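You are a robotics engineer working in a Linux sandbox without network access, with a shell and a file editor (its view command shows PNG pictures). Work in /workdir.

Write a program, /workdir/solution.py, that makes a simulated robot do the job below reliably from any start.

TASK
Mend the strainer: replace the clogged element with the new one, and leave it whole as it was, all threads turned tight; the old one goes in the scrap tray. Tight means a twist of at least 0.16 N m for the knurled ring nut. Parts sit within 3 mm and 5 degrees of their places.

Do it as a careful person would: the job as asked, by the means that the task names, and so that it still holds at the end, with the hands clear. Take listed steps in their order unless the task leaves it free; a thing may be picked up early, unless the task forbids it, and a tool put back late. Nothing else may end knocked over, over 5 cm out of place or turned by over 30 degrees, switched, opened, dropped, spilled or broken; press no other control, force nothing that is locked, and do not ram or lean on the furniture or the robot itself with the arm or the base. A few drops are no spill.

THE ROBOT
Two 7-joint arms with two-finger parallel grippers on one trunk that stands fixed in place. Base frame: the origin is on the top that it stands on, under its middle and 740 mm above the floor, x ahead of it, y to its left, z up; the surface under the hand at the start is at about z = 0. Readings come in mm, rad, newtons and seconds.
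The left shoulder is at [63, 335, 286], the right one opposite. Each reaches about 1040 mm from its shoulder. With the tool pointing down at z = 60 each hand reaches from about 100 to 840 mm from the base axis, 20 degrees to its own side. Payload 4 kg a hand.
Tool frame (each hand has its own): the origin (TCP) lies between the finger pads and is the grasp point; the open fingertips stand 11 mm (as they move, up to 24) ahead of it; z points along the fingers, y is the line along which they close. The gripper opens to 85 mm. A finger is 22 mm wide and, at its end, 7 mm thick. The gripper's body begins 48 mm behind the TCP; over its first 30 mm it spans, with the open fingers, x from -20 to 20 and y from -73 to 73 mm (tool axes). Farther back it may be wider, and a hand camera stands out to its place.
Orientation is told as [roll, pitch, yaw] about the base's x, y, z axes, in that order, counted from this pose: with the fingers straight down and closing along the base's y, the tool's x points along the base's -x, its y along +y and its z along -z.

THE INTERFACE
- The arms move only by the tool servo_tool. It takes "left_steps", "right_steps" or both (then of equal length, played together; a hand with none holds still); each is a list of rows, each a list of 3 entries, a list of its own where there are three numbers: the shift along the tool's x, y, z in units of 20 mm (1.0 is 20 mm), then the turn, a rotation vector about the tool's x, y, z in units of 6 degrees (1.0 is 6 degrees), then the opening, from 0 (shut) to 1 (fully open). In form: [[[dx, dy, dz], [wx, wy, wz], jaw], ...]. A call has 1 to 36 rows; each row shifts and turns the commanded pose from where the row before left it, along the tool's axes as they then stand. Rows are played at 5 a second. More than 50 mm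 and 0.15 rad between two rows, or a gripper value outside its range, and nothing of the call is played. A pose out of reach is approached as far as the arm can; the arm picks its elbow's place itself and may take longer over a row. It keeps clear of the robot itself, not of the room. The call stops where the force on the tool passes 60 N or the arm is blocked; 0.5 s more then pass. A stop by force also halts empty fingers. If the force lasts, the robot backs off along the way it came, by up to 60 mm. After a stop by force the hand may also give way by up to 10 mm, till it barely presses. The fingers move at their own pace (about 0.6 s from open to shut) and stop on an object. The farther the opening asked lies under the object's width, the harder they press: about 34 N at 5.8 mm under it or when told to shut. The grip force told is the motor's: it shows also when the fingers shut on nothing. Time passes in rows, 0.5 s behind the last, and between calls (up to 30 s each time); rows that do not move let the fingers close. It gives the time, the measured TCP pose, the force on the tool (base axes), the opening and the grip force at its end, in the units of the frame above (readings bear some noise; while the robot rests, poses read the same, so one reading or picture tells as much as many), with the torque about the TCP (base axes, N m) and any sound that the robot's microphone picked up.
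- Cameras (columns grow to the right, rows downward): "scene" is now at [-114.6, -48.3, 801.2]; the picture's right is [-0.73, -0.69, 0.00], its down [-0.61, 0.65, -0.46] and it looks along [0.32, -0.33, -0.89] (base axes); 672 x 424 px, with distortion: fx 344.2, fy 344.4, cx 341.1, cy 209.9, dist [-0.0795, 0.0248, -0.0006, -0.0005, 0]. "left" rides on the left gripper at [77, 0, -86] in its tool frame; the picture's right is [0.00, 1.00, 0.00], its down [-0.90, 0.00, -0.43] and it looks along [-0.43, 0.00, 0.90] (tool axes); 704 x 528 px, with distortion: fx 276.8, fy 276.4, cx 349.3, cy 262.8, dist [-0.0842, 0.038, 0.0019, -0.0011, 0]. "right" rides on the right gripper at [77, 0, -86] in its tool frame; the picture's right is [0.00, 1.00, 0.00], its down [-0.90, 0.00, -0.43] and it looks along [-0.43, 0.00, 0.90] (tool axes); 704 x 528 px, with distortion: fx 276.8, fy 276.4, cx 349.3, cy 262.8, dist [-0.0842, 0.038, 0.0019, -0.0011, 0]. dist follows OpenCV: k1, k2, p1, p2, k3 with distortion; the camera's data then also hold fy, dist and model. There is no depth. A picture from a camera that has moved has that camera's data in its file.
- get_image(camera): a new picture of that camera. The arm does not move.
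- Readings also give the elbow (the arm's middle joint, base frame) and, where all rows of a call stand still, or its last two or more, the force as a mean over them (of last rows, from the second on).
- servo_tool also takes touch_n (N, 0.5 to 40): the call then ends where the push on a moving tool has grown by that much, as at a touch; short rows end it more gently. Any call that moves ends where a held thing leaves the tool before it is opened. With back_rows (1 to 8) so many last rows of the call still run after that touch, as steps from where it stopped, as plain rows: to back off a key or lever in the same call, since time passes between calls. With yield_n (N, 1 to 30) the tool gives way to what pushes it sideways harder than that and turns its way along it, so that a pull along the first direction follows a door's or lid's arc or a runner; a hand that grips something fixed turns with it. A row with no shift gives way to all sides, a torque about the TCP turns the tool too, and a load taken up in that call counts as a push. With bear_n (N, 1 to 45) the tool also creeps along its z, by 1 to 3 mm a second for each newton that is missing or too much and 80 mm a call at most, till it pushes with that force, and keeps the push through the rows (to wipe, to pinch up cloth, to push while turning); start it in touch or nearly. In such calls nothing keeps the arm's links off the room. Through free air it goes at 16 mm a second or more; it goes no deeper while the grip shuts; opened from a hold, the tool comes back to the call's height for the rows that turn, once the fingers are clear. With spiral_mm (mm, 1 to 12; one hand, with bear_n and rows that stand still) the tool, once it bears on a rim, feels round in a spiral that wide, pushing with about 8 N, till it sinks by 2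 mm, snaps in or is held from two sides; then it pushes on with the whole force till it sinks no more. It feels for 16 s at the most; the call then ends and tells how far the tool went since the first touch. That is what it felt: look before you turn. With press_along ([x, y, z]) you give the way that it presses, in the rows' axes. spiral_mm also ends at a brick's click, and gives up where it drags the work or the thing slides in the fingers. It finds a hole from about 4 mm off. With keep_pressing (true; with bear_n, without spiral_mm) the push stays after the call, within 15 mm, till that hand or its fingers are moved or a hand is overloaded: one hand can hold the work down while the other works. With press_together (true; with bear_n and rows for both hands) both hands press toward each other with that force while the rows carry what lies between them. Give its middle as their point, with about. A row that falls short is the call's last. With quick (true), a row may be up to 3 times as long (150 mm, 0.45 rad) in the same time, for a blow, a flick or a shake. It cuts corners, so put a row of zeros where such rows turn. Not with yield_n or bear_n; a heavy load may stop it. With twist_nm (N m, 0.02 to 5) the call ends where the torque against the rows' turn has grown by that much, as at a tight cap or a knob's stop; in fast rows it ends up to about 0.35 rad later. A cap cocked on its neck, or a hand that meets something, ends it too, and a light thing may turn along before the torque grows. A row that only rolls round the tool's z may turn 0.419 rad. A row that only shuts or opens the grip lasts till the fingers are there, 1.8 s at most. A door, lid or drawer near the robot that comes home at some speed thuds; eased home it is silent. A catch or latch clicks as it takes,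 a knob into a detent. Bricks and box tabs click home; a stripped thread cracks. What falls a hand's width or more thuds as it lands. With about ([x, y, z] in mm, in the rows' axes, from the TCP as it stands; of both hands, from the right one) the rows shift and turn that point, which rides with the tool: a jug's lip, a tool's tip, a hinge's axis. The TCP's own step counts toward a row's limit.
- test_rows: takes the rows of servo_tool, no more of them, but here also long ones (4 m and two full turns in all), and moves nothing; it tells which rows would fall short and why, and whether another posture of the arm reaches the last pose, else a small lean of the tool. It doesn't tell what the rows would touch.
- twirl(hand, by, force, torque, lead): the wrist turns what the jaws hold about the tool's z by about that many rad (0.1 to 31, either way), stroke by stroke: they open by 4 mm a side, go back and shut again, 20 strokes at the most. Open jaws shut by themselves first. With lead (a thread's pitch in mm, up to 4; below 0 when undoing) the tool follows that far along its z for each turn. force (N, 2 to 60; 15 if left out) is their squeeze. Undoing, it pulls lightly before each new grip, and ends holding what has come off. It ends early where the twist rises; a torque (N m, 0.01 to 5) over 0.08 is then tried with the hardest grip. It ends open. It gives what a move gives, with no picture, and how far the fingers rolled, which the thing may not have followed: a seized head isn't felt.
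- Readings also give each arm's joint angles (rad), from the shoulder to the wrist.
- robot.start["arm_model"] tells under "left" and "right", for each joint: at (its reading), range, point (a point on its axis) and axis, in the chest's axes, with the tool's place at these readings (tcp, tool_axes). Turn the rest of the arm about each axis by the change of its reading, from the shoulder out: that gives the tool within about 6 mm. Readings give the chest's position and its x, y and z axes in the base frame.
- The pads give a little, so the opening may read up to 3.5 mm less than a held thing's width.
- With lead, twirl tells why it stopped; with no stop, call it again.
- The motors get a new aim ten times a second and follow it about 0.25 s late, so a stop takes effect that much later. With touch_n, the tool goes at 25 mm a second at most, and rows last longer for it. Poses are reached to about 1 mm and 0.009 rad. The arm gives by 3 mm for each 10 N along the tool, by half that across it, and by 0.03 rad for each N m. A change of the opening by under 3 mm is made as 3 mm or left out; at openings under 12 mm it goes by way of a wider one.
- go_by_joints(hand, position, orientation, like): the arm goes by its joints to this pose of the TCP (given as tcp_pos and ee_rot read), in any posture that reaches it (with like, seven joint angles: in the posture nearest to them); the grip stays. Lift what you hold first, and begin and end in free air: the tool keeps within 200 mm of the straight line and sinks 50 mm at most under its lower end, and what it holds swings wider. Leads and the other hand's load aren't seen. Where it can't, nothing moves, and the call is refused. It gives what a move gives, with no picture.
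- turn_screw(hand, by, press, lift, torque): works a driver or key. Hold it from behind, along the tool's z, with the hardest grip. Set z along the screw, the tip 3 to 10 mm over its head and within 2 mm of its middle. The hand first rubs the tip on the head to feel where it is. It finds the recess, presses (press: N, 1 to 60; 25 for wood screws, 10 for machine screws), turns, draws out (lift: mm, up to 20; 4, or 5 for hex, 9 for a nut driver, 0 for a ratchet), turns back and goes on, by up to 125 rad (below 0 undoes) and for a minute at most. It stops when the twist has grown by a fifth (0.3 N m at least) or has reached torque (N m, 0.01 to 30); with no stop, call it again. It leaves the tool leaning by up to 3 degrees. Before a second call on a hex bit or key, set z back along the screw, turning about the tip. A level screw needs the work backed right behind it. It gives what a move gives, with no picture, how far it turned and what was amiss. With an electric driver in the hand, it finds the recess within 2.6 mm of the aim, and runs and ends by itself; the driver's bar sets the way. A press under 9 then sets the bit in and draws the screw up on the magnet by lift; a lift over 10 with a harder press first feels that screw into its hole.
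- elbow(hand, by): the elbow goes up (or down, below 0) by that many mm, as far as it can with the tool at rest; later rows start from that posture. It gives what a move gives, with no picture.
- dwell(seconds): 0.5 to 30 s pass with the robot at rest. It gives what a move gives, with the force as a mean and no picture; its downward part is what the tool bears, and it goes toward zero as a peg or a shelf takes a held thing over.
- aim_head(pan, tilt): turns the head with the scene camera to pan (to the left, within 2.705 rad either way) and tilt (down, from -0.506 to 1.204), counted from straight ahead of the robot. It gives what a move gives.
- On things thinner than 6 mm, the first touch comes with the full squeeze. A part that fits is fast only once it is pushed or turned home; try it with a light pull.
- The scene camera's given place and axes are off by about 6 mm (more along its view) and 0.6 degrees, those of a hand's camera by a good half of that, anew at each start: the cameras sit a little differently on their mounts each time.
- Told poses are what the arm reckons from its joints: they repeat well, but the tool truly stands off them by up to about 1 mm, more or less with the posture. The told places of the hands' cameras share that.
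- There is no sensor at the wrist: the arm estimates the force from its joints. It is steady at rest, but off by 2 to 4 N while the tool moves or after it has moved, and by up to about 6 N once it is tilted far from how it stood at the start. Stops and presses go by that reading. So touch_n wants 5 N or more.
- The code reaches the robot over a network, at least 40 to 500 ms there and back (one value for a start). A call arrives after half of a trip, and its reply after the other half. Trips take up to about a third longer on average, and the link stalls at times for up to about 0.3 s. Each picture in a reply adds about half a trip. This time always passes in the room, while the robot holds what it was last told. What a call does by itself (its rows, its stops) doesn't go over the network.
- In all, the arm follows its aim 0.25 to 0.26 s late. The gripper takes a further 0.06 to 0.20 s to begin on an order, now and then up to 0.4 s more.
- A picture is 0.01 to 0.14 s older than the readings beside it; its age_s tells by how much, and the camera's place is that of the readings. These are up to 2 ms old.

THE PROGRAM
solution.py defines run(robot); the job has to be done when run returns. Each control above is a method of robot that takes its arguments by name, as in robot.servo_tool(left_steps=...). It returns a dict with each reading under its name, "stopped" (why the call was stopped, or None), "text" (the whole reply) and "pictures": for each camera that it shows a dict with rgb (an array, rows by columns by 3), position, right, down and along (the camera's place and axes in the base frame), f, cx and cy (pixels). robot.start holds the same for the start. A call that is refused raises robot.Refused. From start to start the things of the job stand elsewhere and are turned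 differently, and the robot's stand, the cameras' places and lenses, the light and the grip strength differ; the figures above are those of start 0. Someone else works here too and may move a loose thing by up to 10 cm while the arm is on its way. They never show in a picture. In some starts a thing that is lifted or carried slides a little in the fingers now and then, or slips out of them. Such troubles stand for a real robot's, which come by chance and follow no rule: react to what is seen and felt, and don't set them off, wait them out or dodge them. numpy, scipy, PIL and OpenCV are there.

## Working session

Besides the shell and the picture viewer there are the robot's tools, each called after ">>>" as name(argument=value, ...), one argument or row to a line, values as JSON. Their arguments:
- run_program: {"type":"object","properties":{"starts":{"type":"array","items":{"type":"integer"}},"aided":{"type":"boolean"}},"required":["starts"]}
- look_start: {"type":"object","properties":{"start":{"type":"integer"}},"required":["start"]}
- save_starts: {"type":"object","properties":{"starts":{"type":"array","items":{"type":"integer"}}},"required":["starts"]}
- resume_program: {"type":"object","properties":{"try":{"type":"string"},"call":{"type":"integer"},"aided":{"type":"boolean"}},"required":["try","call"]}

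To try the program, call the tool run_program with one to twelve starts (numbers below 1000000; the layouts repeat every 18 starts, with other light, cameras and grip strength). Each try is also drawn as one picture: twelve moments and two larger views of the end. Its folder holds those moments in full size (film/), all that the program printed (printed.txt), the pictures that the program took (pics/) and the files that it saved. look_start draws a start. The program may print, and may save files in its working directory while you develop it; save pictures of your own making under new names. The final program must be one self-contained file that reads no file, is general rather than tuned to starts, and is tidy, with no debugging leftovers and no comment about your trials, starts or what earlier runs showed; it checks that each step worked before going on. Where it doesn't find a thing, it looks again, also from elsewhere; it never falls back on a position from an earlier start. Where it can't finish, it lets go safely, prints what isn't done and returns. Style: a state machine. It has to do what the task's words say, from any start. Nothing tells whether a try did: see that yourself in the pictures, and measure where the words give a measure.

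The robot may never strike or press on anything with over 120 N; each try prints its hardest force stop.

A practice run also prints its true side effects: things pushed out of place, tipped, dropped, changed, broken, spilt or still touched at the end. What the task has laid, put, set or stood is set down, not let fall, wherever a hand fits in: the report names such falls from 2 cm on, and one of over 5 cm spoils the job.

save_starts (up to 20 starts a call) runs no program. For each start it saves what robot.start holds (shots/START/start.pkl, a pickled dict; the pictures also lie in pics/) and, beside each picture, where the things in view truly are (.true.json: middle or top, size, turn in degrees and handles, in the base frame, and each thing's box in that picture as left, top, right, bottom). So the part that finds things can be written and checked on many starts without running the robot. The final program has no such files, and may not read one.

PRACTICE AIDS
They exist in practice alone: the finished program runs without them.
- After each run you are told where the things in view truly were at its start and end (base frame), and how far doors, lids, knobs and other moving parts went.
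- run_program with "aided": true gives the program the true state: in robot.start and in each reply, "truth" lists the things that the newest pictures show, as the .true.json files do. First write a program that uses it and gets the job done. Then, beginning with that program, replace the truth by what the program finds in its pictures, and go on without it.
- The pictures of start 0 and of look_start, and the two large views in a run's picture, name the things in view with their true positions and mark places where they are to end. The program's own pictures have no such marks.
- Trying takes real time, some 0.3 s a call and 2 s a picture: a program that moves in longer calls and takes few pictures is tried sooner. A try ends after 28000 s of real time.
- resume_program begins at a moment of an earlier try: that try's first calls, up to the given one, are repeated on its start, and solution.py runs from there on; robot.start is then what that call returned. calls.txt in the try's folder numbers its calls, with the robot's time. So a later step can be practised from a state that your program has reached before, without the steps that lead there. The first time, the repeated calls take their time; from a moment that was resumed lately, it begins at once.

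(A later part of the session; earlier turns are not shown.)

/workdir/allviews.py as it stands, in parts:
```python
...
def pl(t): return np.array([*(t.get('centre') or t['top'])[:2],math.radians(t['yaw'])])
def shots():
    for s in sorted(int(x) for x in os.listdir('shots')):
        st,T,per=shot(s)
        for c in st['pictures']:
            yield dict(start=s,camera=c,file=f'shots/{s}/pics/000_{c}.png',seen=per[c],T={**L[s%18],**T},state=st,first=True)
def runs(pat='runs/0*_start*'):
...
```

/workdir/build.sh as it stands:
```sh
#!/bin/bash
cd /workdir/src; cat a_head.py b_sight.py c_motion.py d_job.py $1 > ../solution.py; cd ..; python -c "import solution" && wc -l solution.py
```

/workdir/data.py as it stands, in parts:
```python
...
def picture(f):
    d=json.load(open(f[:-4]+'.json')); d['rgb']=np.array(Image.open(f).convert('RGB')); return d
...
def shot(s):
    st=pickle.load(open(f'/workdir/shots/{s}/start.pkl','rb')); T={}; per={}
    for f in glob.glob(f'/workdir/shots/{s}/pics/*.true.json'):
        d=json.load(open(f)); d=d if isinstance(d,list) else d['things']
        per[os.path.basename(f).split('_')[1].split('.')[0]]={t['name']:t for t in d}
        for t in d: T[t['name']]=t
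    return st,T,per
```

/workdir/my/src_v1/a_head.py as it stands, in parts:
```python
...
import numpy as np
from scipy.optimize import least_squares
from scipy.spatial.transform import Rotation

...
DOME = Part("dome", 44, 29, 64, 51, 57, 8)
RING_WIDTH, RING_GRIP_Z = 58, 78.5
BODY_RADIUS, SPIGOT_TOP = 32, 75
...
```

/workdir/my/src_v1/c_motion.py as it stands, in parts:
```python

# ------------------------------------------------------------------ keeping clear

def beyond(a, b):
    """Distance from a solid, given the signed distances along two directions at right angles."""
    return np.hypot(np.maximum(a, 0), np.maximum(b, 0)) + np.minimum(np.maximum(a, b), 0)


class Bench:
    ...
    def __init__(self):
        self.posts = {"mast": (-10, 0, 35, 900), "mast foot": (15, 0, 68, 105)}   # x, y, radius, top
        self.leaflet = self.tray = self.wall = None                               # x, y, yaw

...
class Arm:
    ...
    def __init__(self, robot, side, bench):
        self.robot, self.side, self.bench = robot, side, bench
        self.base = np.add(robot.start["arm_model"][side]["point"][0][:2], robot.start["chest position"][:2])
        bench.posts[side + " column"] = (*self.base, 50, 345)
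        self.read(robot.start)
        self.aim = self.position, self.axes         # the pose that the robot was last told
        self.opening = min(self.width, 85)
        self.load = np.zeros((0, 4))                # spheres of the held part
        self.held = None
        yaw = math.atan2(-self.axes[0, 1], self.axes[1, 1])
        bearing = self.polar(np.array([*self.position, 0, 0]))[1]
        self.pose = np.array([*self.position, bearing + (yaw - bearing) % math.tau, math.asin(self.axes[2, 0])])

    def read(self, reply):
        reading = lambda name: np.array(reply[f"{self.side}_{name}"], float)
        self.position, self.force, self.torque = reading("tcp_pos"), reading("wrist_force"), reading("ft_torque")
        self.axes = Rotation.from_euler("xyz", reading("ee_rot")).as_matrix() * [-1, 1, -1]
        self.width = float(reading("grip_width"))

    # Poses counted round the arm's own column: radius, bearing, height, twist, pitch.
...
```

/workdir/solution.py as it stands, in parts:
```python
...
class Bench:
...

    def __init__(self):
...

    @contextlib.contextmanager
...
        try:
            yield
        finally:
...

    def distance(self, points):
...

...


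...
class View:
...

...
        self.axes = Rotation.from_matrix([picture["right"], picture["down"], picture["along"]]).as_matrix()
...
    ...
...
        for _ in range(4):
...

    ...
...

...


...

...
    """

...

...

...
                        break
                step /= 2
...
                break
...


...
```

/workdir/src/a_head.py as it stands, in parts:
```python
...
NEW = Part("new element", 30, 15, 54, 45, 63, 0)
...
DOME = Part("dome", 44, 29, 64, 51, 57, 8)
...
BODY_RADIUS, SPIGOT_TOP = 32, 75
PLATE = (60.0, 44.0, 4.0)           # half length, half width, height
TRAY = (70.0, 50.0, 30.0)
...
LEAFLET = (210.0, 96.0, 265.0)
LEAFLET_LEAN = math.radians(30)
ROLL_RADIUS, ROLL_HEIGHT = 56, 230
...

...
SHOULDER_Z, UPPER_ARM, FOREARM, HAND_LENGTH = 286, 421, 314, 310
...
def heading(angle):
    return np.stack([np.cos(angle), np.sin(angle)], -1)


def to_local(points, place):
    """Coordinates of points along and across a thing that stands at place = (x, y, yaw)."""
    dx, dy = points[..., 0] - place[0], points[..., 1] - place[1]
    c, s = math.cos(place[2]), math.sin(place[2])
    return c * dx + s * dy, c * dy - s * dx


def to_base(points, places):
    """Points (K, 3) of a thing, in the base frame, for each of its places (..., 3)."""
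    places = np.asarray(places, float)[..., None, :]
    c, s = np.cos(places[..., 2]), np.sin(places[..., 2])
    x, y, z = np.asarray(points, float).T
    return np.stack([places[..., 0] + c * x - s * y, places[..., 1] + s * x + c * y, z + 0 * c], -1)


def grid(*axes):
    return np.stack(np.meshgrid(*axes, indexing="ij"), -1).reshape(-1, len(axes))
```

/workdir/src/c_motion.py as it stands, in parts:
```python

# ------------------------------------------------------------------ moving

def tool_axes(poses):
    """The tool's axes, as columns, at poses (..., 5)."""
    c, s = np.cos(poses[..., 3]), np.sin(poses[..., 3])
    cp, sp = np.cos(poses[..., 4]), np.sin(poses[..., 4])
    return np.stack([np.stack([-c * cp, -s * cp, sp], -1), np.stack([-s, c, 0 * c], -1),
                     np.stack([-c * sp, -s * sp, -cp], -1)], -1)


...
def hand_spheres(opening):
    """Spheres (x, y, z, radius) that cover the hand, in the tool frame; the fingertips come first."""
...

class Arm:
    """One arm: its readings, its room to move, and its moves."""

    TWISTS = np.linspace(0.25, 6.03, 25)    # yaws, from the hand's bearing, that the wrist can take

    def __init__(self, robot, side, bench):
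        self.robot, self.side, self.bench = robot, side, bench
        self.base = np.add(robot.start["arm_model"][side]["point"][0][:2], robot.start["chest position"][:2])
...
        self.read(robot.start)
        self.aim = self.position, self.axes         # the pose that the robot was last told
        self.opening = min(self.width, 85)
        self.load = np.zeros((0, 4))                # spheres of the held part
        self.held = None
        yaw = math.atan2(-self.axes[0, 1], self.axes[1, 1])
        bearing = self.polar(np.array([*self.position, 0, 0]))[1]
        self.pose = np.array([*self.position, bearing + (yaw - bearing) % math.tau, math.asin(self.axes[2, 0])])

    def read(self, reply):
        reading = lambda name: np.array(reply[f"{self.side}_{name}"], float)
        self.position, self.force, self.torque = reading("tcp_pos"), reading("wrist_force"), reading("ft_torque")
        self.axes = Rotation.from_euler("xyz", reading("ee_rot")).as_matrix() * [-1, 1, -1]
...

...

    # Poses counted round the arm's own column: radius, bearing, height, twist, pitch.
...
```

View /workdir/my/p1.png

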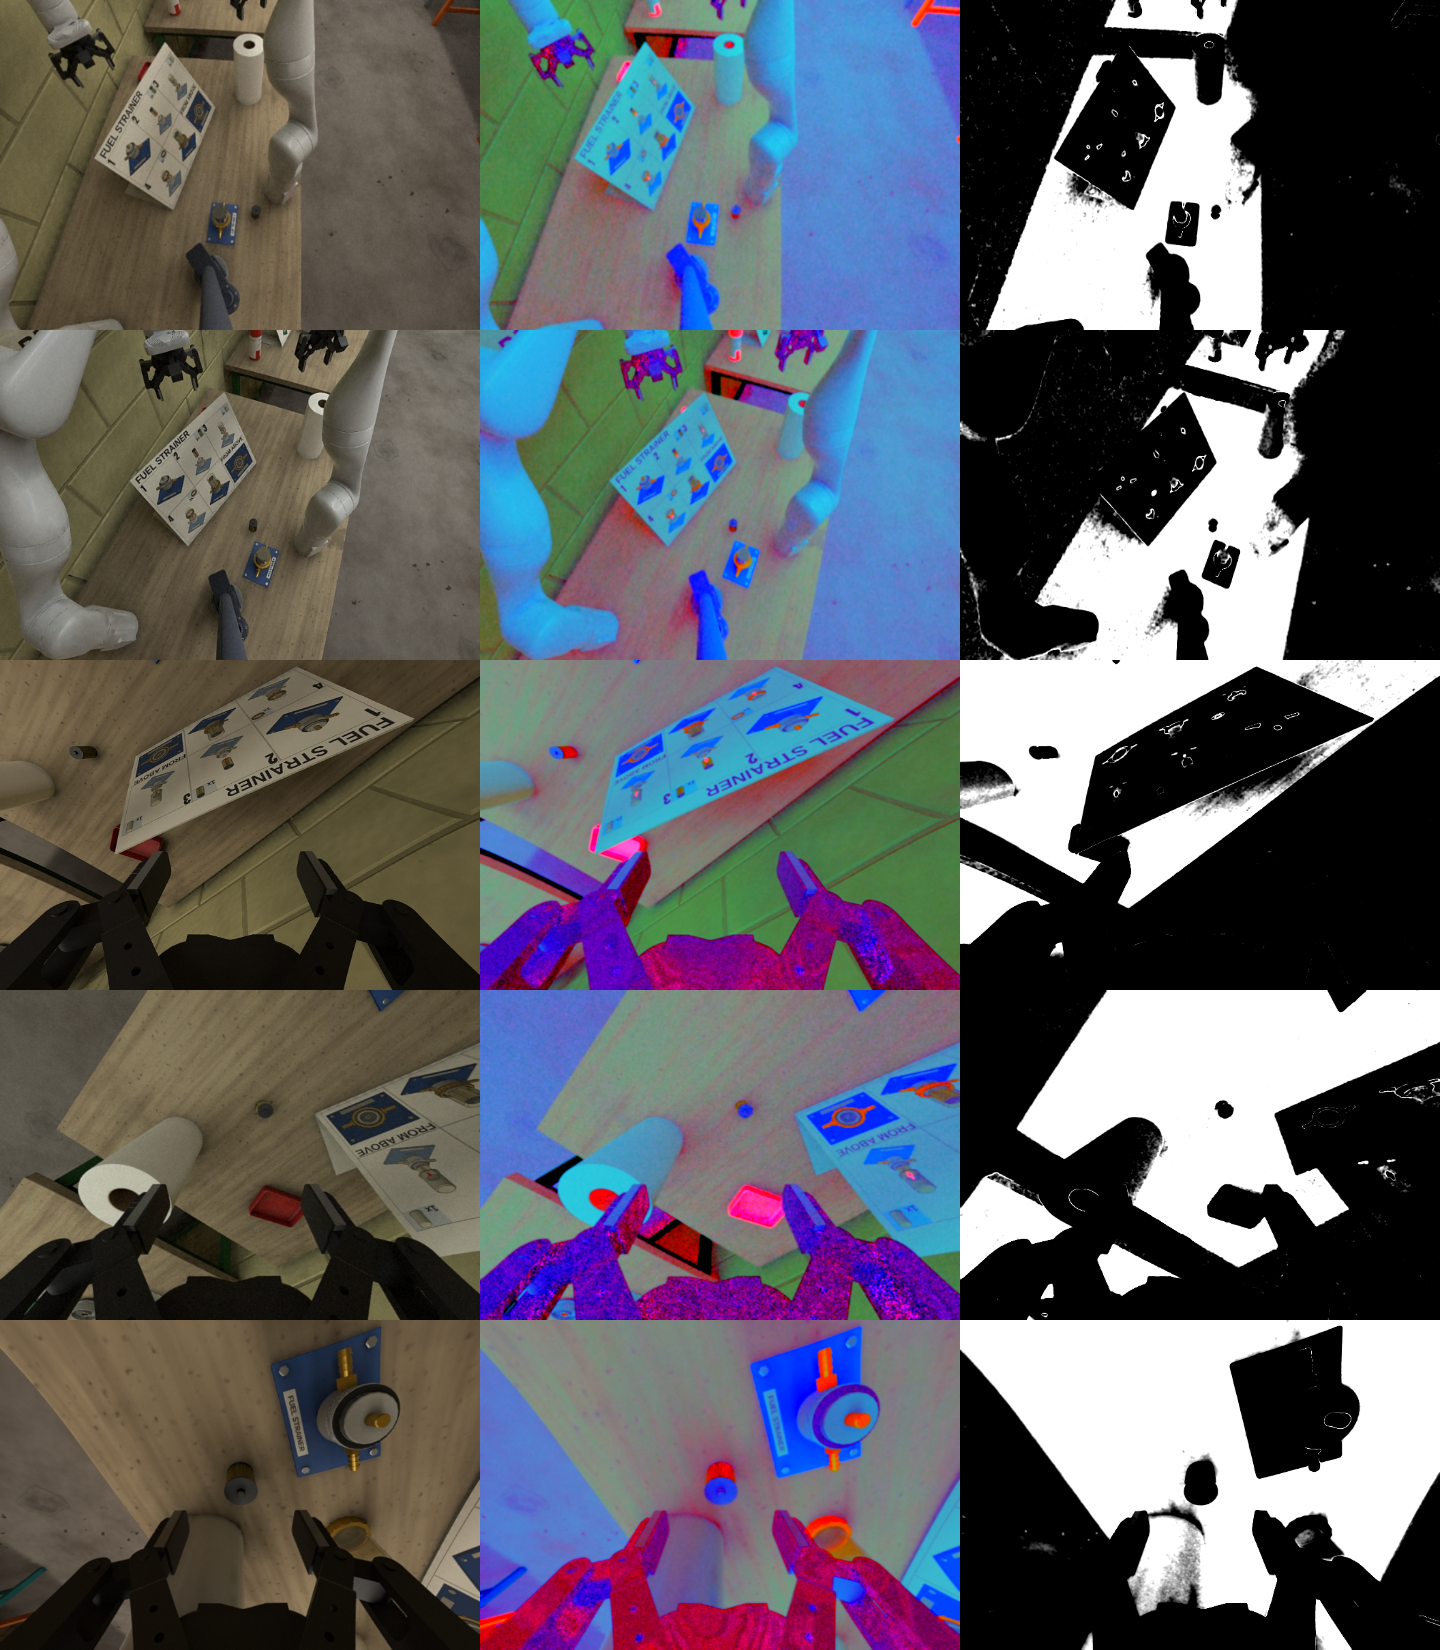

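```bash
cd /workdir && cat > src/b_sight.py <<'E'
# ------------------------------------------------------------------ the bench

def beyond(a, b):
    """Distance from a solid, given the signed distances along two directions at right angles."""
    return np.hypot(np.maximum(a, 0), np.maximum(b, 0)) + np.minimum(np.maximum(a, b), 0)


def post_solid(place, radius, top):
    return lambda p: beyond(np.hypot(p[..., 0] - place[0], p[..., 1] - place[1]) - radius, p[..., 2] - top)


def balls_solid(balls):
    return lambda p: (np.linalg.norm(p[..., None, :] - balls[:, :3], axis=-1) - balls[:, 3]).min(-1)


def wall_solid(bench):
    return lambda p: BENCH_HALF_DEPTH - to_local(p, bench)[1]


def leaflet_solid(place):
    def distance(points):
        (along, back), z = to_local(points, place), points[..., 2]
        face = z * math.sin(LEAFLET_LEAN) - (back + LEAFLET[1]) * math.cos(LEAFLET_LEAN)
        section = np.max([face, abs(back) - LEAFLET[1], back - LEAFLET[1] + z / 8, z - LEAFLET[2]], 0)
        return beyond(abs(along) - LEAFLET[0], section)
    return distance


def tray_solid(place):
    def distance(points):
        along, across = to_local(points, place)
        return beyond(abs(beyond(abs(along) - TRAY[0], abs(across) - TRAY[1])) - 3, points[..., 2] - TRAY[2])
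    return distance


class Bench:
    """The bench and what stands on it, as far as it has been seen."""

    def __init__(self):
        self.solids = {"mast": post_solid((-10, 0), 35, 900), "mast foot": post_solid((15, 0), 68, 105)}
        self.place = None               # the middle of the far end, and the yaw toward it

    @contextlib.contextmanager
    def without(self, *names):
        """Leave these things out for a while."""
        left_out = {name: self.solids.pop(name) for name in names if name in self.solids}
        try:
            yield
        finally:
            self.solids = {**left_out, **self.solids}

    def distance(self, points):
        return np.min([solid(points) for solid in self.solids.values()], 0)

    def spots(self, step, around=(0, 0), within=1100, margin=0):
        """A grid of spots on the bench's top, with the yaw 0."""
        offsets = grid(*[np.arange(-(within // step), within // step + 1) * step] * 2, [0])
        spots = offsets[np.linalg.norm(offsets, axis=1) <= within] + [*around[:2], 0.0]
        along, back = to_local(spots, self.place)
        return spots[(along < -margin) & (abs(back) < BENCH_HALF_DEPTH - margin)]


# ------------------------------------------------------------------ seeing

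def ramp(values, low, high):
    return np.clip((values - low) / (high - low), 0, 1)


class View:
    """A picture, with its colours counted from those of the bench's wood."""

    def __init__(self, picture, offset, arms):
        self.axes = Rotation.from_matrix([picture["right"], picture["down"], picture["along"]]).as_matrix()
        self.told, self.offset = np.array(picture["position"], float), offset
        self.arms = balls_solid(arms[np.linalg.norm(arms[:, :3] - self.told, axis=1) > arms[:, 3] + 10])
        self.focal, self.centre = np.array([picture["f"], picture["fy"]]), np.array([picture["cx"], picture["cy"]])
        lens = np.array([[picture["f"], 0, picture["cx"]], [0, picture["fy"], picture["cy"]], [0, 0, 1]])
        rgb = cv2.undistort(np.asarray(picture["rgb"], np.float32), lens, np.array(picture["dist"], float))
        red, green, blue = cv2.split(np.log(cv2.GaussianBlur(rgb, (0, 0), 1) + 4))
        colours = np.dstack([red - green, blue - green, (red + green + blue) / 3])
        self.red, self.blue, self.light = cv2.split(colours - self.wood_colour(colours))
        self.cool = self.blue - self.red
        unlike = np.linalg.norm([self.red / 0.045, self.blue / 0.11, np.minimum(self.light + 0.3, 0) / 0.35], axis=0)
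        self.wood = ramp(unlike, 1.5, 0.7)

    @staticmethod
    def wood_colour(colours):
        """The commonest colour among the warm, well lit pixels."""
        pixels = colours[::6, ::6].reshape(-1, 3)
        red, blue, light = pixels.T
        pixels = pixels[(red < 0.35) & (blue > -0.55) & (light > np.percentile(light, 90) - 1.1)]
        colour = np.median(pixels[pixels[:, 0] >= np.percentile(pixels[:, 0], 70)], 0)
        for _ in range(4):
            off = np.hypot(pixels[:, 0] - colour[0], (pixels[:, 1] - colour[1]) / 2)
            colour = np.median(pixels[off <= max(0.035, off.min())], 0)
        return colour

    @property
    def position(self):
        return self.told + self.offset @ self.axes

    def sample(self, image, points):
        """The image's values where the points (N, K, 3) show; NaN outside the picture."""
        seen = ((points - self.position) @ self.axes.T).astype(np.float32)
        pixels = seen[..., :2] / np.maximum(seen[..., 2:], 1e-3) * self.focal + self.centre
        pixels = np.clip(pixels, -9, 9999).astype(np.float32)
        return cv2.remap(image, pixels, None, cv2.INTER_LINEAR, borderValue=np.nan)

    def masked(self, image, bench):
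        """The image, with NaN wherever an arm or a known thing fills the picture."""
        height, width = image.shape
        cells = (width // 6, height // 6)
        pixels = (grid(np.arange(cells[1]), np.arange(cells[0]))[:, ::-1] + 0.5) * [width, height] / cells
        rays = np.column_stack([(pixels - self.centre) / self.focal, np.ones(len(pixels))]) @ self.axes
        rays /= np.linalg.norm(rays, axis=1, keepdims=True)
        depths, hidden, live = np.full(len(rays), 30.0), np.zeros(len(rays), bool), np.arange(len(rays))
        with bench.without("wall"):
            while len(live):
                points = self.position + rays[live] * depths[live, None]
                gaps = np.minimum(bench.distance(points), self.arms(points))
                hidden[live] = gaps < depths[live] / 80
                depths[live] += np.maximum(gaps, 6)
                live = live[~hidden[live] & (points[:, 2] > 0) & (depths[live] < 1500)]
        hidden = cv2.resize(hidden.reshape(cells[::-1]).astype(np.float32), (width, height))
        return np.where(hidden > 0.3, np.nan, image).astype(np.float32)


class Outline:
    """The outline of a thing, and the colour by which it stands out.

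    It is made of straight or round edges, as rows (point, outward normal, drop): on the side that
    faces the camera, the outline lies lower by the drop. A round thing is turned toward each camera.
    """

    def __init__(self, edges, colour, is_round=False):
        self.points, self.normals, self.drops = np.split(np.vstack(edges), [3, 6], axis=1)
        self.colour, self.is_round = colour, is_round

    def match(self, views, images, places, gap):
        """For each place (x, y, yaw, lift), how much more of the colour lies inside the outline than outside."""
        total = count = 0
        for view, image in zip(views, images):
            turned = places[:, :3].copy()
            if self.is_round:
                turned[:, 2] = np.arctan2(view.position[1] - places[:, 1], view.position[0] - places[:, 0])
            points, normals = to_base(self.points, turned), to_base(self.normals, turned * [0, 0, 1])
            sight = view.position - points
            points[..., 2] += places[:, 3:] - self.drops.T * ((sight * normals).sum(-1) > 0)
            step = normals * np.maximum(gap, 1.5 * np.linalg.norm(sight, axis=-1, keepdims=True) / view.focal[0])
            contrast = view.sample(image, points - step) - view.sample(image, points + step)
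            total, count = total + np.nansum(contrast, 1), count + np.isfinite(contrast).sum(1)
        return total / np.maximum(count, 0.6 * len(self.points))

    def fit(self, views, bench, places, gap, with_lift=False):
        """The best of these places (x, y, yaw), about a gap apart, refined. Returns it and its match."""
        images = [view.masked(self.colour(view), bench) for view in views]
        match = lambda places, gap: np.concatenate([self.match(views, images, places[first:first + 2000], gap)
                                                    for first in range(0, len(places), 2000)])
        places = np.column_stack([places, np.zeros(len(places))])
        size = np.linalg.norm(self.points[:, :2], axis=1).max()
        units = [1, 1, 0 if self.is_round else 1 / size, 3 if with_lift else 0]
        moves = grid(*[np.unique([-unit, 0, unit]) for unit in units])
        scores, found = match(places, gap), []
        for _ in range(3):
            place, step = places[scores.argmax()], gap / 2
            scores[np.linalg.norm(places[:, :2] - place[:2], axis=1) < 3 * gap] = -np.inf
            while step > size / 400:
                for _ in range(6):
                    nearby = place + step * moves
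                    best = match(nearby, 2 * step).argmax()
                    place = nearby[best]
                    if not moves[best].any():
                        break
                step /= 2
            found.append((match(place[None], gap)[0], place))
            if scores.max() < found[0][0] / 2:
                break
        score, place = max(found, key=lambda pair: pair[0])
        return place, score


def edge(start, end, normal, drop=0, count=12):
    share = (np.arange(count)[:, None] + 0.5) / count
    return np.column_stack([np.add(start, share * np.subtract(end, start)), np.tile([*normal, drop], (count, 1))])


def box_edges(x, y, top, drop, count=12):
    return [edges for side in (-1, 1) for edges in (
        edge((side * x, -0.9 * y, top), (side * x, 0.9 * y, top), (side, 0, 0), drop, count),
        edge((-0.9 * x, side * y, top), (0.9 * x, side * y, top), (0, side, 0), drop, count))]


def circle_edges(radius, top, drop):
    normals = np.column_stack([heading((np.arange(24) + 0.5) * math.tau / 24), np.zeros(24)])
    return [np.column_stack([radius * normals + [0, 0, top], normals, np.full(24, drop)])]


def can_edges(radius, top):
    sides = [edge((0, side * radius, 0), (0, side * radius, top), (0, side, 0), count=8) for side in (-1, 1)]
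    return circle_edges(radius, top, top) + sides


def bench_edges():
    sides = [edge((-1000, side * BENCH_HALF_DEPTH, 0), (0, side * BENCH_HALF_DEPTH, 0), (0, side, 0), count=24)
             for side in (-1, 1)]
    return sides + [edge((0, -BENCH_HALF_DEPTH, 0), (0, BENCH_HALF_DEPTH, 0), (1, 0, 0), count=20)]


def leaflet_edges():
    up = np.array([0, math.sin(LEAFLET_LEAN), math.cos(LEAFLET_LEAN)])
    foot, wide = np.array([0, -LEAFLET[1], 0]), np.array([LEAFLET[0], 0, 0])
    head = foot + up * LEAFLET[2] / up[2]
    return [edge(foot - wide, foot + wide, -up), edge(head - wide, head + wide, up),
            edge(foot - wide, head - wide, (-1, 0, 0)), edge(foot + wide, head + wide, (1, 0, 0))]


BENCH_OUTLINE = Outline(bench_edges(), lambda view: view.wood)
LEAFLET_OUTLINE = Outline(leaflet_edges(), lambda view: ramp(view.cool, 0.06, 0.16))
ROLL_OUTLINE = Outline(can_edges(ROLL_RADIUS, ROLL_HEIGHT),
                       lambda view: ramp(view.cool, 0.02, 0.1) * ramp(view.light, -0.7, -0.3), is_round=True)
PLATE_OUTLINE = Outline(box_edges(*PLATE, PLATE[2], 24), lambda view: np.clip(view.cool, 0, 1))
TRAY_OUTLINE = Outline(box_edges(*TRAY, TRAY[2]), lambda view: ramp(view.red, 0.2, 0.8))
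ELEMENT_OUTLINE = Outline(can_edges(NEW.radius, CAP_Z), lambda view: 1 - view.wood, is_round=True)
CAP_OUTLINE = Outline(circle_edges(NEW.radius, CAP_Z, 0), lambda view: ramp(view.cool, 0, 0.3), is_round=True)
RING_OUTLINE = Outline(circle_edges(27.5, RING_HEIGHT, RING_HEIGHT), lambda view: ramp(view.blue, -0.05, -0.3), is_round=True)
E
python - <<'E'
import re
s=open('/workdir/src/a_head.py').read()
s=s.replace("RING_WIDTH, RING_GRIP_Z = 58, 78.5","CAP_Z = 51                          # the top of an element's end cap; a knob stands on it\nRING_WIDTH, RING_HEIGHT, RING_GRIP_Z = 58, 15, 78.5")
s=s.replace("ROLL_RADIUS, ROLL_HEIGHT = 56, 230","ROLL_RADIUS, ROLL_HEIGHT = 56, 230\nBENCH_HALF_DEPTH = 396")
s=s.replace("from scipy.optimize import least_squares\n","")
open('/workdir/src/a_head.py','w').write(s)
s=open('/workdir/src/c_motion.py').read()
a=s.index('# ------------------------------------------------------------------ keeping clear'); b=s.index('def tool_axes')
s=s[:a]+'# ------------------------------------------------------------------ moving\n\n'+s[b:]
s=s.replace('# ------------------------------------------------------------------ moving\n\nclass Arm','class Arm')
s=s.replace('''bench.posts[side + " column"] = (*self.base, 50, 345)''','''bench.solids[side + " column"] = post_solid(self.base, 50, 345)''')
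s=s.replace('''        self.width = float(reading("grip_width"))
''','''        self.width, self.elbow = float(reading("grip_width")), reading("elbow")

    def balls(self):
        """Spheres (x, y, z, radius) that cover the arm as it stands, in the base frame."""
        hand = np.vstack([self.load, hand_spheres(self.width)])
        hand[:, :3] = self.position + hand[:, :3] @ self.axes.T
        joints = np.array([[*self.base, SHOULDER_Z, 55], [*self.elbow, 55],
                           [*(self.position - HAND_LENGTH * self.axes[:, 2]), 50]])
        return np.vstack([hand, *np.linspace(joints[:-1], joints[1:], 8)])
''')
open('/workdir/src/c_motion.py','w').write(s)
E
./build.sh z_aid.py
cat > pt.py <<'E'
import sys,time,types,numpy as np,math,cv2
from allviews import *
from solution import *
from PIL import Image
np.set_printoptions(precision=1,suppress=True,linewidth=200)
ST0=shot(0)[0]
def setup(v):
    st=dict(v['state']); st['arm_model']=ST0['arm_model']
    r=types.SimpleNamespace(start=st); b=Bench(); arms=[Arm(r,s,b) for s in('left','right')]
    return b,np.vstack([a.balls() for a in arms])
def mk(v,off=None):
    b,balls=setup(v); return View(picture(v['file']),np.zeros(3) if off is None else off,balls),b
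def turned(spots,yaws): return np.concatenate([spots+[0,0,y] for y in yaws])
def err(p,t,per=math.tau): d=np.array(p[:3])-t; d[2]=math.degrees((d[2]+per/2)%per-per/2); return d
def true_bench(T0):
    P=pl(T0['knurled ring nut']); return np.array([*to_base([[665,150,0]],P)[0,:2],P[2]])
def draw(view,image,outl,place,rgb=None):
    im=np.dstack([np.nan_to_num(image,nan=.3)*255,np.nan_to_num(image,nan=0)*255,np.nan_to_num(image,nan=0)*255]).clip(0,255).astype(np.uint8) if rgb is None else rgb
    p=np.array(place[:3]); 
    if outl.is_round: p[2]=math.atan2(view.position[1]-p[1],view.position[0]-p[0])
    P=to_base(outl.points,p); N=to_base(outl.normals,p*[0,0,1]); P[:,2]-=outl.drops[:,0]*(((view.position-P)*N).sum(-1)>0)
    q=(P-view.position)@view.axes.T; uv=q[:,:2]/q[:,2:]*view.focal+view.centre
    for (a,b),z in zip(uv,q[:,2]):
        if z>0 and abs(a)<2000 and abs(b)<2000: cv2.circle(im,(int(round(a)),int(round(b))),1,(0,255,0),-1)
    return im
E
cat > t_bench.py <<'E'
from pt import *
S={}
for v in shots(): S.setdefault(v['start'],{})[v['camera']]=v
for s in map(int,sys.argv[1:]) if sys.argv[1:] else S:
    t=time.process_time()
    V=[mk(S[s][c]) for c in('scene','left','right')]; b=V[0][1]; V=[x[0] for x in V]; T=S[s]['scene']['T']
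    loc=grid(np.arange(300,1200,30),np.arange(-390,391,30),[0])
    places=np.concatenate([to_base(loc,[0,0,y])+[0,0,y] for y in np.radians(np.arange(-90,91,3))])
    p,sc=BENCH_OUTLINE.fit(V,b,places,25); b.place=p[:3]
    e=err(p,true_bench(T)); o=f'{s:3d} bench {np.array(to_local(p,true_bench(T)))} {e[2]:.1f} {sc:.2f} {time.process_time()-t:.1f}s'
    p,sc=LEAFLET_OUTLINE.fit(V,b,turned(b.spots(25,margin=90),b.place[2]+np.radians(np.arange(-60,61,6))),20); b.solids['leaflet']=leaflet_solid(p)
    o+=f' leaf {np.array(to_local(p,pl(T["strainer leaflet"])))} {err(p,pl(T["strainer leaflet"]))[2]:.1f} {sc:.2f} {time.process_time()-t:.1f}s'
    p,sc=ROLL_OUTLINE.fit(V,b,b.spots(15,margin=40),15); b.solids['roll']=post_solid(p,56,230)
    o+=f' roll {err(p,pl(T["shop paper roll"]))[:2]} {sc:.2f}'
    p,sc=PLATE_OUTLINE.fit(V[:1],b,turned(b.spots(10,within=700,margin=40),b.place[2]+np.radians([-8,0,8])),8)
    o+=f' plate {err(p,pl(T["knurled ring nut"]),math.pi)} {sc:.2f} {time.process_time()-t:.1f}s'
    print(o,flush=True)
E
python t_bench.py 0 1 2 3 4 5 6 7 8 10 17
```

```text
1030 solution.py
  0 bench [ 41.  -13.6] 0.0 0.46 2.2s leaf [6.8 2.4] 0.2 0.99 3.5s roll [-2.2 -3.1] 0.89 plate [6.  2.8 1. ] 0.54 4.7s
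  1 bench [34.3 -7.9] 0.0 0.79 2.0s leaf [ 2.8 -3.7] -0.2 0.99 3.3s roll [-0.1 -1.2] 0.86 plate [11.8 -3.5  0.8] 0.57 4.6s
  2 bench [ 29.9 -11.4] 0.0 0.58 2.0s leaf [ 1.2 -1. ] -0.6 1.00 3.3s roll [-6. -0.] 0.86 plate [ 9.2 -7.5  1. ] 0.57 4.5s
  3 bench [36.8 -4.7] 0.5 0.83 2.1s leaf [-6.4  1.6] 0.7 0.62 3.5s roll [-3.9 -4.4] 0.74 plate [ 6.  -8.2  0.7] 0.57 4.8s
  4 bench [ 34. -11.] -0.2 0.81 2.2s leaf [-2.9 -3.5] 0.1 0.76 3.5s roll [-1.  -0.3] 0.78 plate [10.   4.2  0.4] 0.60 4.8s
  5 bench [ 33.1 -13.6] 0.0 0.84 2.1s leaf [ 1.5 -0.1] -0.1 0.91 3.4s roll [-10.2   2.8] 0.90 plate [-0.5 -1.   0.2] 0.61 4.7s
  6 bench [ 40.3 -15.5] -0.3 0.74 2.0s leaf [ 4.8 -3.6] -0.0 0.95 3.4s roll [-2.6 -6.5] 0.78 plate [13.2 -6.2  0.5] 0.55 4.6s
  7 bench [ 38.8 -11.4] 0.0 0.70 2.1s leaf [ 3.1 -2.8] 0.1 0.99 3.4s roll [ 0.8 -3.3] 0.85 plate [13.8 -3.   0.6] 0.57 4.7s
  8 bench [34.5 -6.9] 0.2 0.78 2.1s leaf [18.8 -2.7] -0.2 0.89 3.4s roll [ 1.5 -2.8] 0.70 plate [ 1.  -8.8 -0.4] 0.50 4.7s
 10 bench [ 37.4 -11. ] 0.5 0.76 2.2s leaf [11.1 -2.3] 0.0 0.96 3.5s roll [-0.5 -1.3] 0.66 plate [  0.8 -10.8   0.3] 0.60 4.8s
 17 bench [ 34.9 -12. ] 0.5 0.87 2.1s leaf [  5.  -11.1] -0.9 0.73 3.4s roll [-1.   2.2] 0.63 plate [-1.2 -7.8  0.1] 0.72 4.6s
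```

```bash
cd /workdir && sed -i 's/BENCH_HALF_DEPTH = 396/BENCH_HALF_DEPTH = 400/' src/a_head.py && sed -i 's/\[\[665,150,0\]\]/[[700,140,0]]/' pt.py && ./build.sh z_aid.py && cat > t_cal.py <<'E'
from pt import *
R={}
for v in runs(): R.setdefault(v['run'],[]).append(v)
for run,vs in R.items():
    T=L[vs[0]['start']%18]; P=pl(T['knurled ring nut'])
    hv=[v for v in vs if v['camera']=='left' and abs(v['state']['left_tcp_pos'][2]-160)<15 and np.linalg.norm(np.array(v['state']['left_tcp_pos'][:2])-P[:2])<30][:4]
    if len(hv)<4: continue
    off=np.zeros(3); V=[]; A=[]; B=[]; sc=[]; yw=[]
    for v in hv:
        w,b=mk(v,off); V.append(w); b.solids['strainer']=post_solid(P,30,121)
        p,s=PLATE_OUTLINE.fit([w],b,P+grid(np.arange(-20,21,4),np.arange(-20,21,4),[-.05,0,.05]),4,with_lift=True)
        # seen = true - offset
        A.append(np.column_stack([np.eye(3)[:,:2],-w.axes.T])); B.append([p[0],p[1],p[3]]); sc.append(s); yw.append(math.degrees(p[2]))
    A=np.vstack(A); B=np.concatenate(B); x=np.linalg.lstsq(A,B,rcond=None)[0]; off[:]=x[2:]
    print(run,'plate err',x[:2]-P[:2],'off',off,'res',(B-A@x).reshape(-1,3).std(0).round(2).tolist(),'sc',np.round(sc,2).tolist(),'yaw',np.round(yw,1), 'twists',np.round([v['state']['left_ee_rot'][2] for v in hv],1))
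    b.solids['strainer']=post_solid(P,32,121); b.solids['barbs']=post_solid(P,56,42); b.solids['plate']=post_solid(P,70,8)
    lf=pl(T['strainer leaflet'])
    p,s=LEAFLET_OUTLINE.fit(V,b,lf+grid(np.arange(-20,21,10),np.arange(-20,21,10),[-.04,0,.04]),8)
    o=f'      leaf {np.array(to_local(p,lf))} {err(p,lf)[2]:.1f} {s:.2f}'
    for v in vs:
        if v['camera']!='left': continue
        tcp=np.array(v['state']['left_tcp_pos'])
        for n in('new element','clogged element','knurled ring nut'):
            t=v['seen'].get(n)
            if not t or t['foot_top_z'][0]>2 or np.linalg.norm(tcp[:2]-t['centre'][:2])>20: continue
            w,b=mk(v,off); b.solids['strainer']=post_solid(P,32,75); b.solids['plate']=post_solid(P,70,8); q=pl(t)
            G=q+grid(np.arange(-30,31,3),np.arange(-30,31,3),[0])
            for nm,ol in ([('sil',ELEMENT_OUTLINE),('cap',CAP_OUTLINE)] if 'el' in n else [('ring',RING_OUTLINE)]):
                p,s=ol.fit([w],b,G,3); a=math.atan2(w.position[1]-q[1],w.position[0]-q[0])
                o+=f' | {n[:3]} {nm} {np.array(to_local(p,[*q[:2],a]))} {s:.2f}'
    print(o,flush=True)
E
python t_cal.py
```

```text
1030 solution.py
runs/014_start0 plate err [ 0.7 -0.5] off [ 2.  -3.6  2.6] res [0.15, 0.2, 1.34] sc [0.72, 0.75, 0.8, 0.8] yaw [-45.2 -45.  -45.  -45.2] twists [-0.6  2.3 -2.3  0.8]
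      leaf [-1.4 -2.8] 1.8 0.88 | new sil [1.8 0.5] 0.87 | new cap [2.1 1. ] 0.89 | new sil [ 5.1 -0.5] 0.71 | new cap [1.6 1.2] 0.66 | knu ring [ 0.2 -0.5] 0.63
runs/015_start1 plate err [ 0.7 -0.6] off [ 2.9 -1.6  8.4] res [0.35, 0.37, 1.58] sc [0.74, 0.78, 0.81, 0.8] yaw [-44.8 -45.4 -45.  -45.4] twists [-0.6  2.3 -2.3  0.6]
      leaf [ 1.3 -6.3] 0.3 0.97 | new sil [ 4.2 -1.1] 0.69 | new cap [ 0.9 -0.1] 0.67 | knu ring [ 0.7 -0.2] 0.61
runs/015_start12 plate err [3.4 4.6] off [  2.6  13.3 -14.7] res [4.56, 4.96, 8.83] sc [0.74, 0.77, 0.62, 0.61] yaw [-45.4 -45.6 -45.8 -45.8] twists [-0.5  2.4 -2.2  0.9]
      leaf [-5.2 32.6] 1.5 0.42 | new sil [-11.5  -0.8] 0.52 | new cap [-12.3  -3.4] 0.66 | knu ring [-8.7  1.2] 0.27
runs/015_start14 plate err [-0.7 -0.5] off [ 0.2 -1.4 12.4] res [0.16, 0.14, 0.97] sc [0.79, 0.74, 0.8, 0.82] yaw [-45.  -44.8 -44.8 -45. ] twists [-0.6  2.3 -2.3  0.6]
      leaf [-3.1 -7.2] 0.0 0.96 | new sil [ 0.6 -0.8] 0.75 | new cap [ 3. -1.] 0.74 | knu ring [ 1.3 -1.2] 0.61
runs/015_start16 plate err [0.3 0.3] off [-3.4  0.   9.4] res [0.15, 0.2, 1.43] sc [0.77, 0.77, 0.79, 0.81] yaw [-44.8 -45.  -44.8 -44.8] twists [-0.6  2.3 -2.3  0.9]
      leaf [-0.5 -3.6] -0.3 0.91 | new sil [-0.8 -0.1] 0.69 | new cap [ 3.2 -0.5] 0.56 | new sil [ 0.4 -0.1] 0.73 | new cap [ 2.8 -0.6] 0.76 | knu ring [ 0.7 -0.2] 0.88
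runs/015_start17 plate err [-1.2  0.7] off [ 5.5 -3.5  4.1] res [0.14, 0.12, 1.75] sc [0.69, 0.8, 0.85, 0.85] yaw [-44.6 -44.6 -44.4 -44.8] twists [-1.1 -2.3 -1.8 -2.1]
      leaf [-3.2 -2.4] 0.3 1.00
runs/015_start2 plate err [-0.2 -0.5] off [-0.6 -0.1  4.3] res [0.11, 0.13, 1.44] sc [0.74, 0.77, 0.79, 0.81] yaw [-45.2 -45.  -45.  -45.2] twists [-0.6  2.3 -2.3  0.6]
      leaf [-1.4 -7.7] -0.7 0.82 | new sil [ 0.2 -0.1] 0.82 | new cap [0.9 0.2] 0.77 | new sil [ 5.6 -0.9] 0.68 | new cap [2.8 1.4] 0.67 | knu ring [ 1.1 -0.5] 0.64
runs/015_start3 plate err [-1.   0.9] off [ 1.6 -2.4 15.3] res [0.12, 0.11, 1.33] sc [0.8, 0.79, 0.79, 0.83] yaw [-44.8 -44.8 -44.6 -44.6] twists [-0.6  2.3 -2.3  0.9]
      leaf [-3.1 -0.4] 0.8 0.93 | new sil [ 5.  -1.8] 0.75 | new cap [ 2.3 -0. ] 0.73 | knu ring [ 0.3 -1.7] 0.64
runs/015_start4 plate err [0.2 0.6] off [ 3.6 -0.9 10.6] res [0.1, 0.13, 1.1] sc [0.9, 0.86, 0.84, 0.85] yaw [-44.8 -44.6 -45.  -44.8] twists [ 2.7 -1.6 -2.6  1.7]
      leaf [-1.8 -3.1] -0.3 0.99 | new sil [5.3 1. ] 0.87 | new cap [3.1 0.2] 0.89 | new sil [-0.4  0.4] 0.33 | new cap [3.8 0.3] 0.61 | knu ring [2.6 0.9] 0.95
runs/015_start6 plate err [ 0.4 -0.3] off [ 3.5 -1.1  7.1] res [0.15, 0.19, 1.23] sc [0.87, 0.92, 0.8, 0.86] yaw [-45.  -45.2 -45.  -45. ] twists [-1.2 -3.1 -2.2 -2.7]
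      leaf [-4.1 -5.8] -0.3 0.66 | new sil [5.1 0.3] 0.88 | new cap [ 2.6 -0.1] 0.88 | knu ring [ 1.5 -0.8] 0.94
runs/015_start8 plate err [-1.4  1.1] off [-1.2 -2.9 10.3] res [0.18, 0.2, 1.5] sc [0.72, 0.75, 0.79, 0.82] yaw [-44.8 -44.8 -44.8 -44.8] twists [-0.5  2.4 -2.2  0.9]
      leaf [-2.4 -5.6] 0.5 0.95 | new sil [ 5.8 -0.2] 0.89 | new cap [2.9 0. ] 0.78 | knu ring [ 2.3 -0. ] 0.91
runs/015_start9 plate err [-0.8 -0.8] off [ 0.2  1.1 10.9] res [0.14, 0.39, 0.83] sc [0.89, 0.85, 0.82, 0.86] yaw [-45.2 -45.  -45.2 -45. ] twists [ 2.7 -1.6 -2.6  1.7]
      leaf [-1.5 -6.2] 0.3 1.00 | new sil [3.5 0.8] 0.70 | new cap [ 0.8 -0.9] 0.74 | knu ring [0.3 0.9] 0.91
```

```bash
cd /workdir && sed -e 's/,with_lift=True//' t_cal.py > t_cal2.py && python t_cal2.py | sed -E 's/twists.*//' ; cat > t_v.py <<'E'
from pt import *
ims=[]
for run,idx in (('runs/015_start12',2),('runs/015_start3',1),('runs/015_start4',0)):
    vs=[v for v in runs(run) if v['camera']=='left']; v=vs[idx]; P=pl(L[v['start']%18]['knurled ring nut'])
    w,b=mk(v); b.solids['strainer']=post_solid(P,30,121)
    p,s=PLATE_OUTLINE.fit([w],b,P+grid(np.arange(-20,21,4),np.arange(-20,21,4),[-.05,0,.05]),4)
    im=draw(w,w.masked(PLATE_OUTLINE.colour(w),b),PLATE_OUTLINE,p); rgb=picture(v['file'])['rgb']
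    ims.append(np.vstack([cv2.resize(x[110:330,240:460],None,fx=2.7,fy=2.7,interpolation=cv2.INTER_CUBIC) for x in(rgb,im)]))
Image.fromarray(np.hstack(ims)).save('my/v.png')
E
python t_v.py
```

```text
runs/014_start0 plate err [ 0.4 -0.7] off [ 2.2 -2.3 -1.1] res [0.24, 0.36, 0.01] sc [0.72, 0.71, 0.78, 0.79] yaw [-45.8 -44.8 -45.2 -45. ] 
      leaf [-0.7 -2.1] 0.8 0.94 | new sil [0.5 0.1] 0.90 | new cap [0.8 0.4] 0.96 | new sil [-1.6  0.3] 0.72 | new cap [0.2 0.9] 0.75 | knu ring [-0.4 -0.7] 0.64
runs/015_start1 plate err [-0.1 -0.8] off [2.8 1.4 0.7] res [0.46, 1.11, 0.01] sc [0.71, 0.69, 0.75, 0.72] yaw [-45.8 -45.  -45.4 -44.8] 
      leaf [ 2.2 -0.5] -0.3 0.97 | new sil [-0.5 -0.2] 0.88 | new cap [-1.9 -0.1] 0.88 | knu ring [-0.8  0.4] 0.62
runs/015_start12 plate err [-0.2  1.3] off [3.9 6.5 3.1] res [0.48, 0.5, 0.01] sc [0.67, 0.65, 0.58, 0.55] yaw [-45.4 -45.6 -45.2 -45.2] 
      leaf [-3.2 11.6] 1.0 0.61 | new sil [-6.8 -4.8] 0.99 | new cap [-5.9 -4.7] 0.99 | knu ring [-3.8 -4.1] 0.39
runs/015_start14 plate err [-2.2 -0.3] off [0.3 2.8 1.3] res [0.24, 1.6, 0.01] sc [0.65, 0.61, 0.59, 0.62] yaw [-45.2 -44.8 -44.8 -45.2] 
      leaf [-3.6  4.9] 0.5 0.98 | new sil [-1.1 -0.7] 0.99 | new cap [-0.7 -0.7] 1.00 | knu ring [-0.6 -0.2] 0.58
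runs/015_start16 plate err [-0.2 -0.1] off [-3.3  3.2  1.5] res [0.69, 0.54, 0.01] sc [0.71, 0.67, 0.71, 0.74] yaw [-45.6 -44.6 -45.  -45. ] 
      leaf [0.7 0.8] -0.0 1.00 | new sil [-1.1 -0.4] 0.73 | new cap [ 1.2 -1.1] 0.49 | new sil [ 1.2 -0.3] 0.93 | new cap [ 0.2 -0.4] 0.97 | knu ring [-0.8  0.4] 0.79
runs/015_start17 plate err [-1.6  0.8] off [ 5.4 -1.6 -0.8] res [0.11, 0.15, 0.01] sc [0.64, 0.78, 0.82, 0.82] yaw [-43.4 -44.8 -44.6 -44.6] 
      leaf [-1.8 -2.6] 0.0 1.00
runs/015_start2 plate err [-0.5 -0.6] off [-0.8  1.3  0.6] res [0.16, 0.34, 0.0] sc [0.71, 0.75, 0.77, 0.79] yaw [-45.2 -44.4 -45.  -45. ] 
      leaf [-1.8 -4.1] -0.5 0.82 | new sil [2.3 0.3] 0.93 | new cap [0.1 0.8] 0.91 | new sil [-1.  -0.1] 0.70 | new cap [1.3 1. ] 0.79 | knu ring [ 0.7 -0.3] 0.65
runs/015_start3 plate err [-2.   0.2] off [3.1 3.2 1.5] res [1.56, 1.38, 0.0] sc [0.65, 0.57, 0.58, 0.54] yaw [-44.8 -44.8 -44.6 -44.8] 
      leaf [1.9 5.3] 1.5 0.78 | new sil [-3.4 -2.7] 0.98 | new cap [-2.6 -2.7] 1.00 | knu ring [-2.4 -1.7] 0.48
runs/015_start4 plate err [0.4 0.4] off [3.9 3.1 1.5] res [0.28, 0.73, 0.01] sc [0.8, 0.73, 0.73, 0.71] yaw [-44.8 -45.  -44.6 -44.8] 
      leaf [-3.2 -2.7] -0.3 1.00 | new sil [-0.4 -0.4] 0.94 | new cap [-0.1 -0.4] 1.00 | new sil [ 1.  -0.5] 0.41 | new cap [-0.2 -0.2] 0.61 | knu ring [0.6 2.7] 0.55
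runs/015_start6 plate err [ 0.1 -0.2] off [3.5 1.4 0.7] res [0.39, 0.39, 0.01] sc [0.82, 0.85, 0.75, 0.8] yaw [-44.6 -45.  -45.4 -44.8] 
      leaf [-7.2 -0.8] 0.0 0.66 | new sil [ 0.7 -0.3] 0.93 | new cap [ 0.4 -0.4] 0.98 | knu ring [-0.3 -1.7] 0.91
runs/015_start8 plate err [-2.1  0.7] off [-0.6  0.9  0.4] res [0.95, 0.84, 0.0] sc [0.67, 0.62, 0.67, 0.72] yaw [-45.4 -44.6 -45.  -44.8] 
      leaf [-2.5  1.6] 1.3 1.00 | new sil [-0.3 -0.4] 0.89 | new cap [-0.3 -0.9] 1.00 | knu ring [-0.7  1. ] 0.73
runs/015_start9 plate err [-0.9 -1. ] off [0.4 5.  2.4] res [0.35, 0.99, 0.01] sc [0.79, 0.72, 0.72, 0.75] yaw [-45.2 -45.  -45.2 -45.2] 
      leaf [-1.5 -6.2] 0.3 1.00 | new sil [-3.4  0. ] 0.92 | new cap [-2.9 -0.6] 0.95 | knu ring [-4.1 -0.9] 0.69
```

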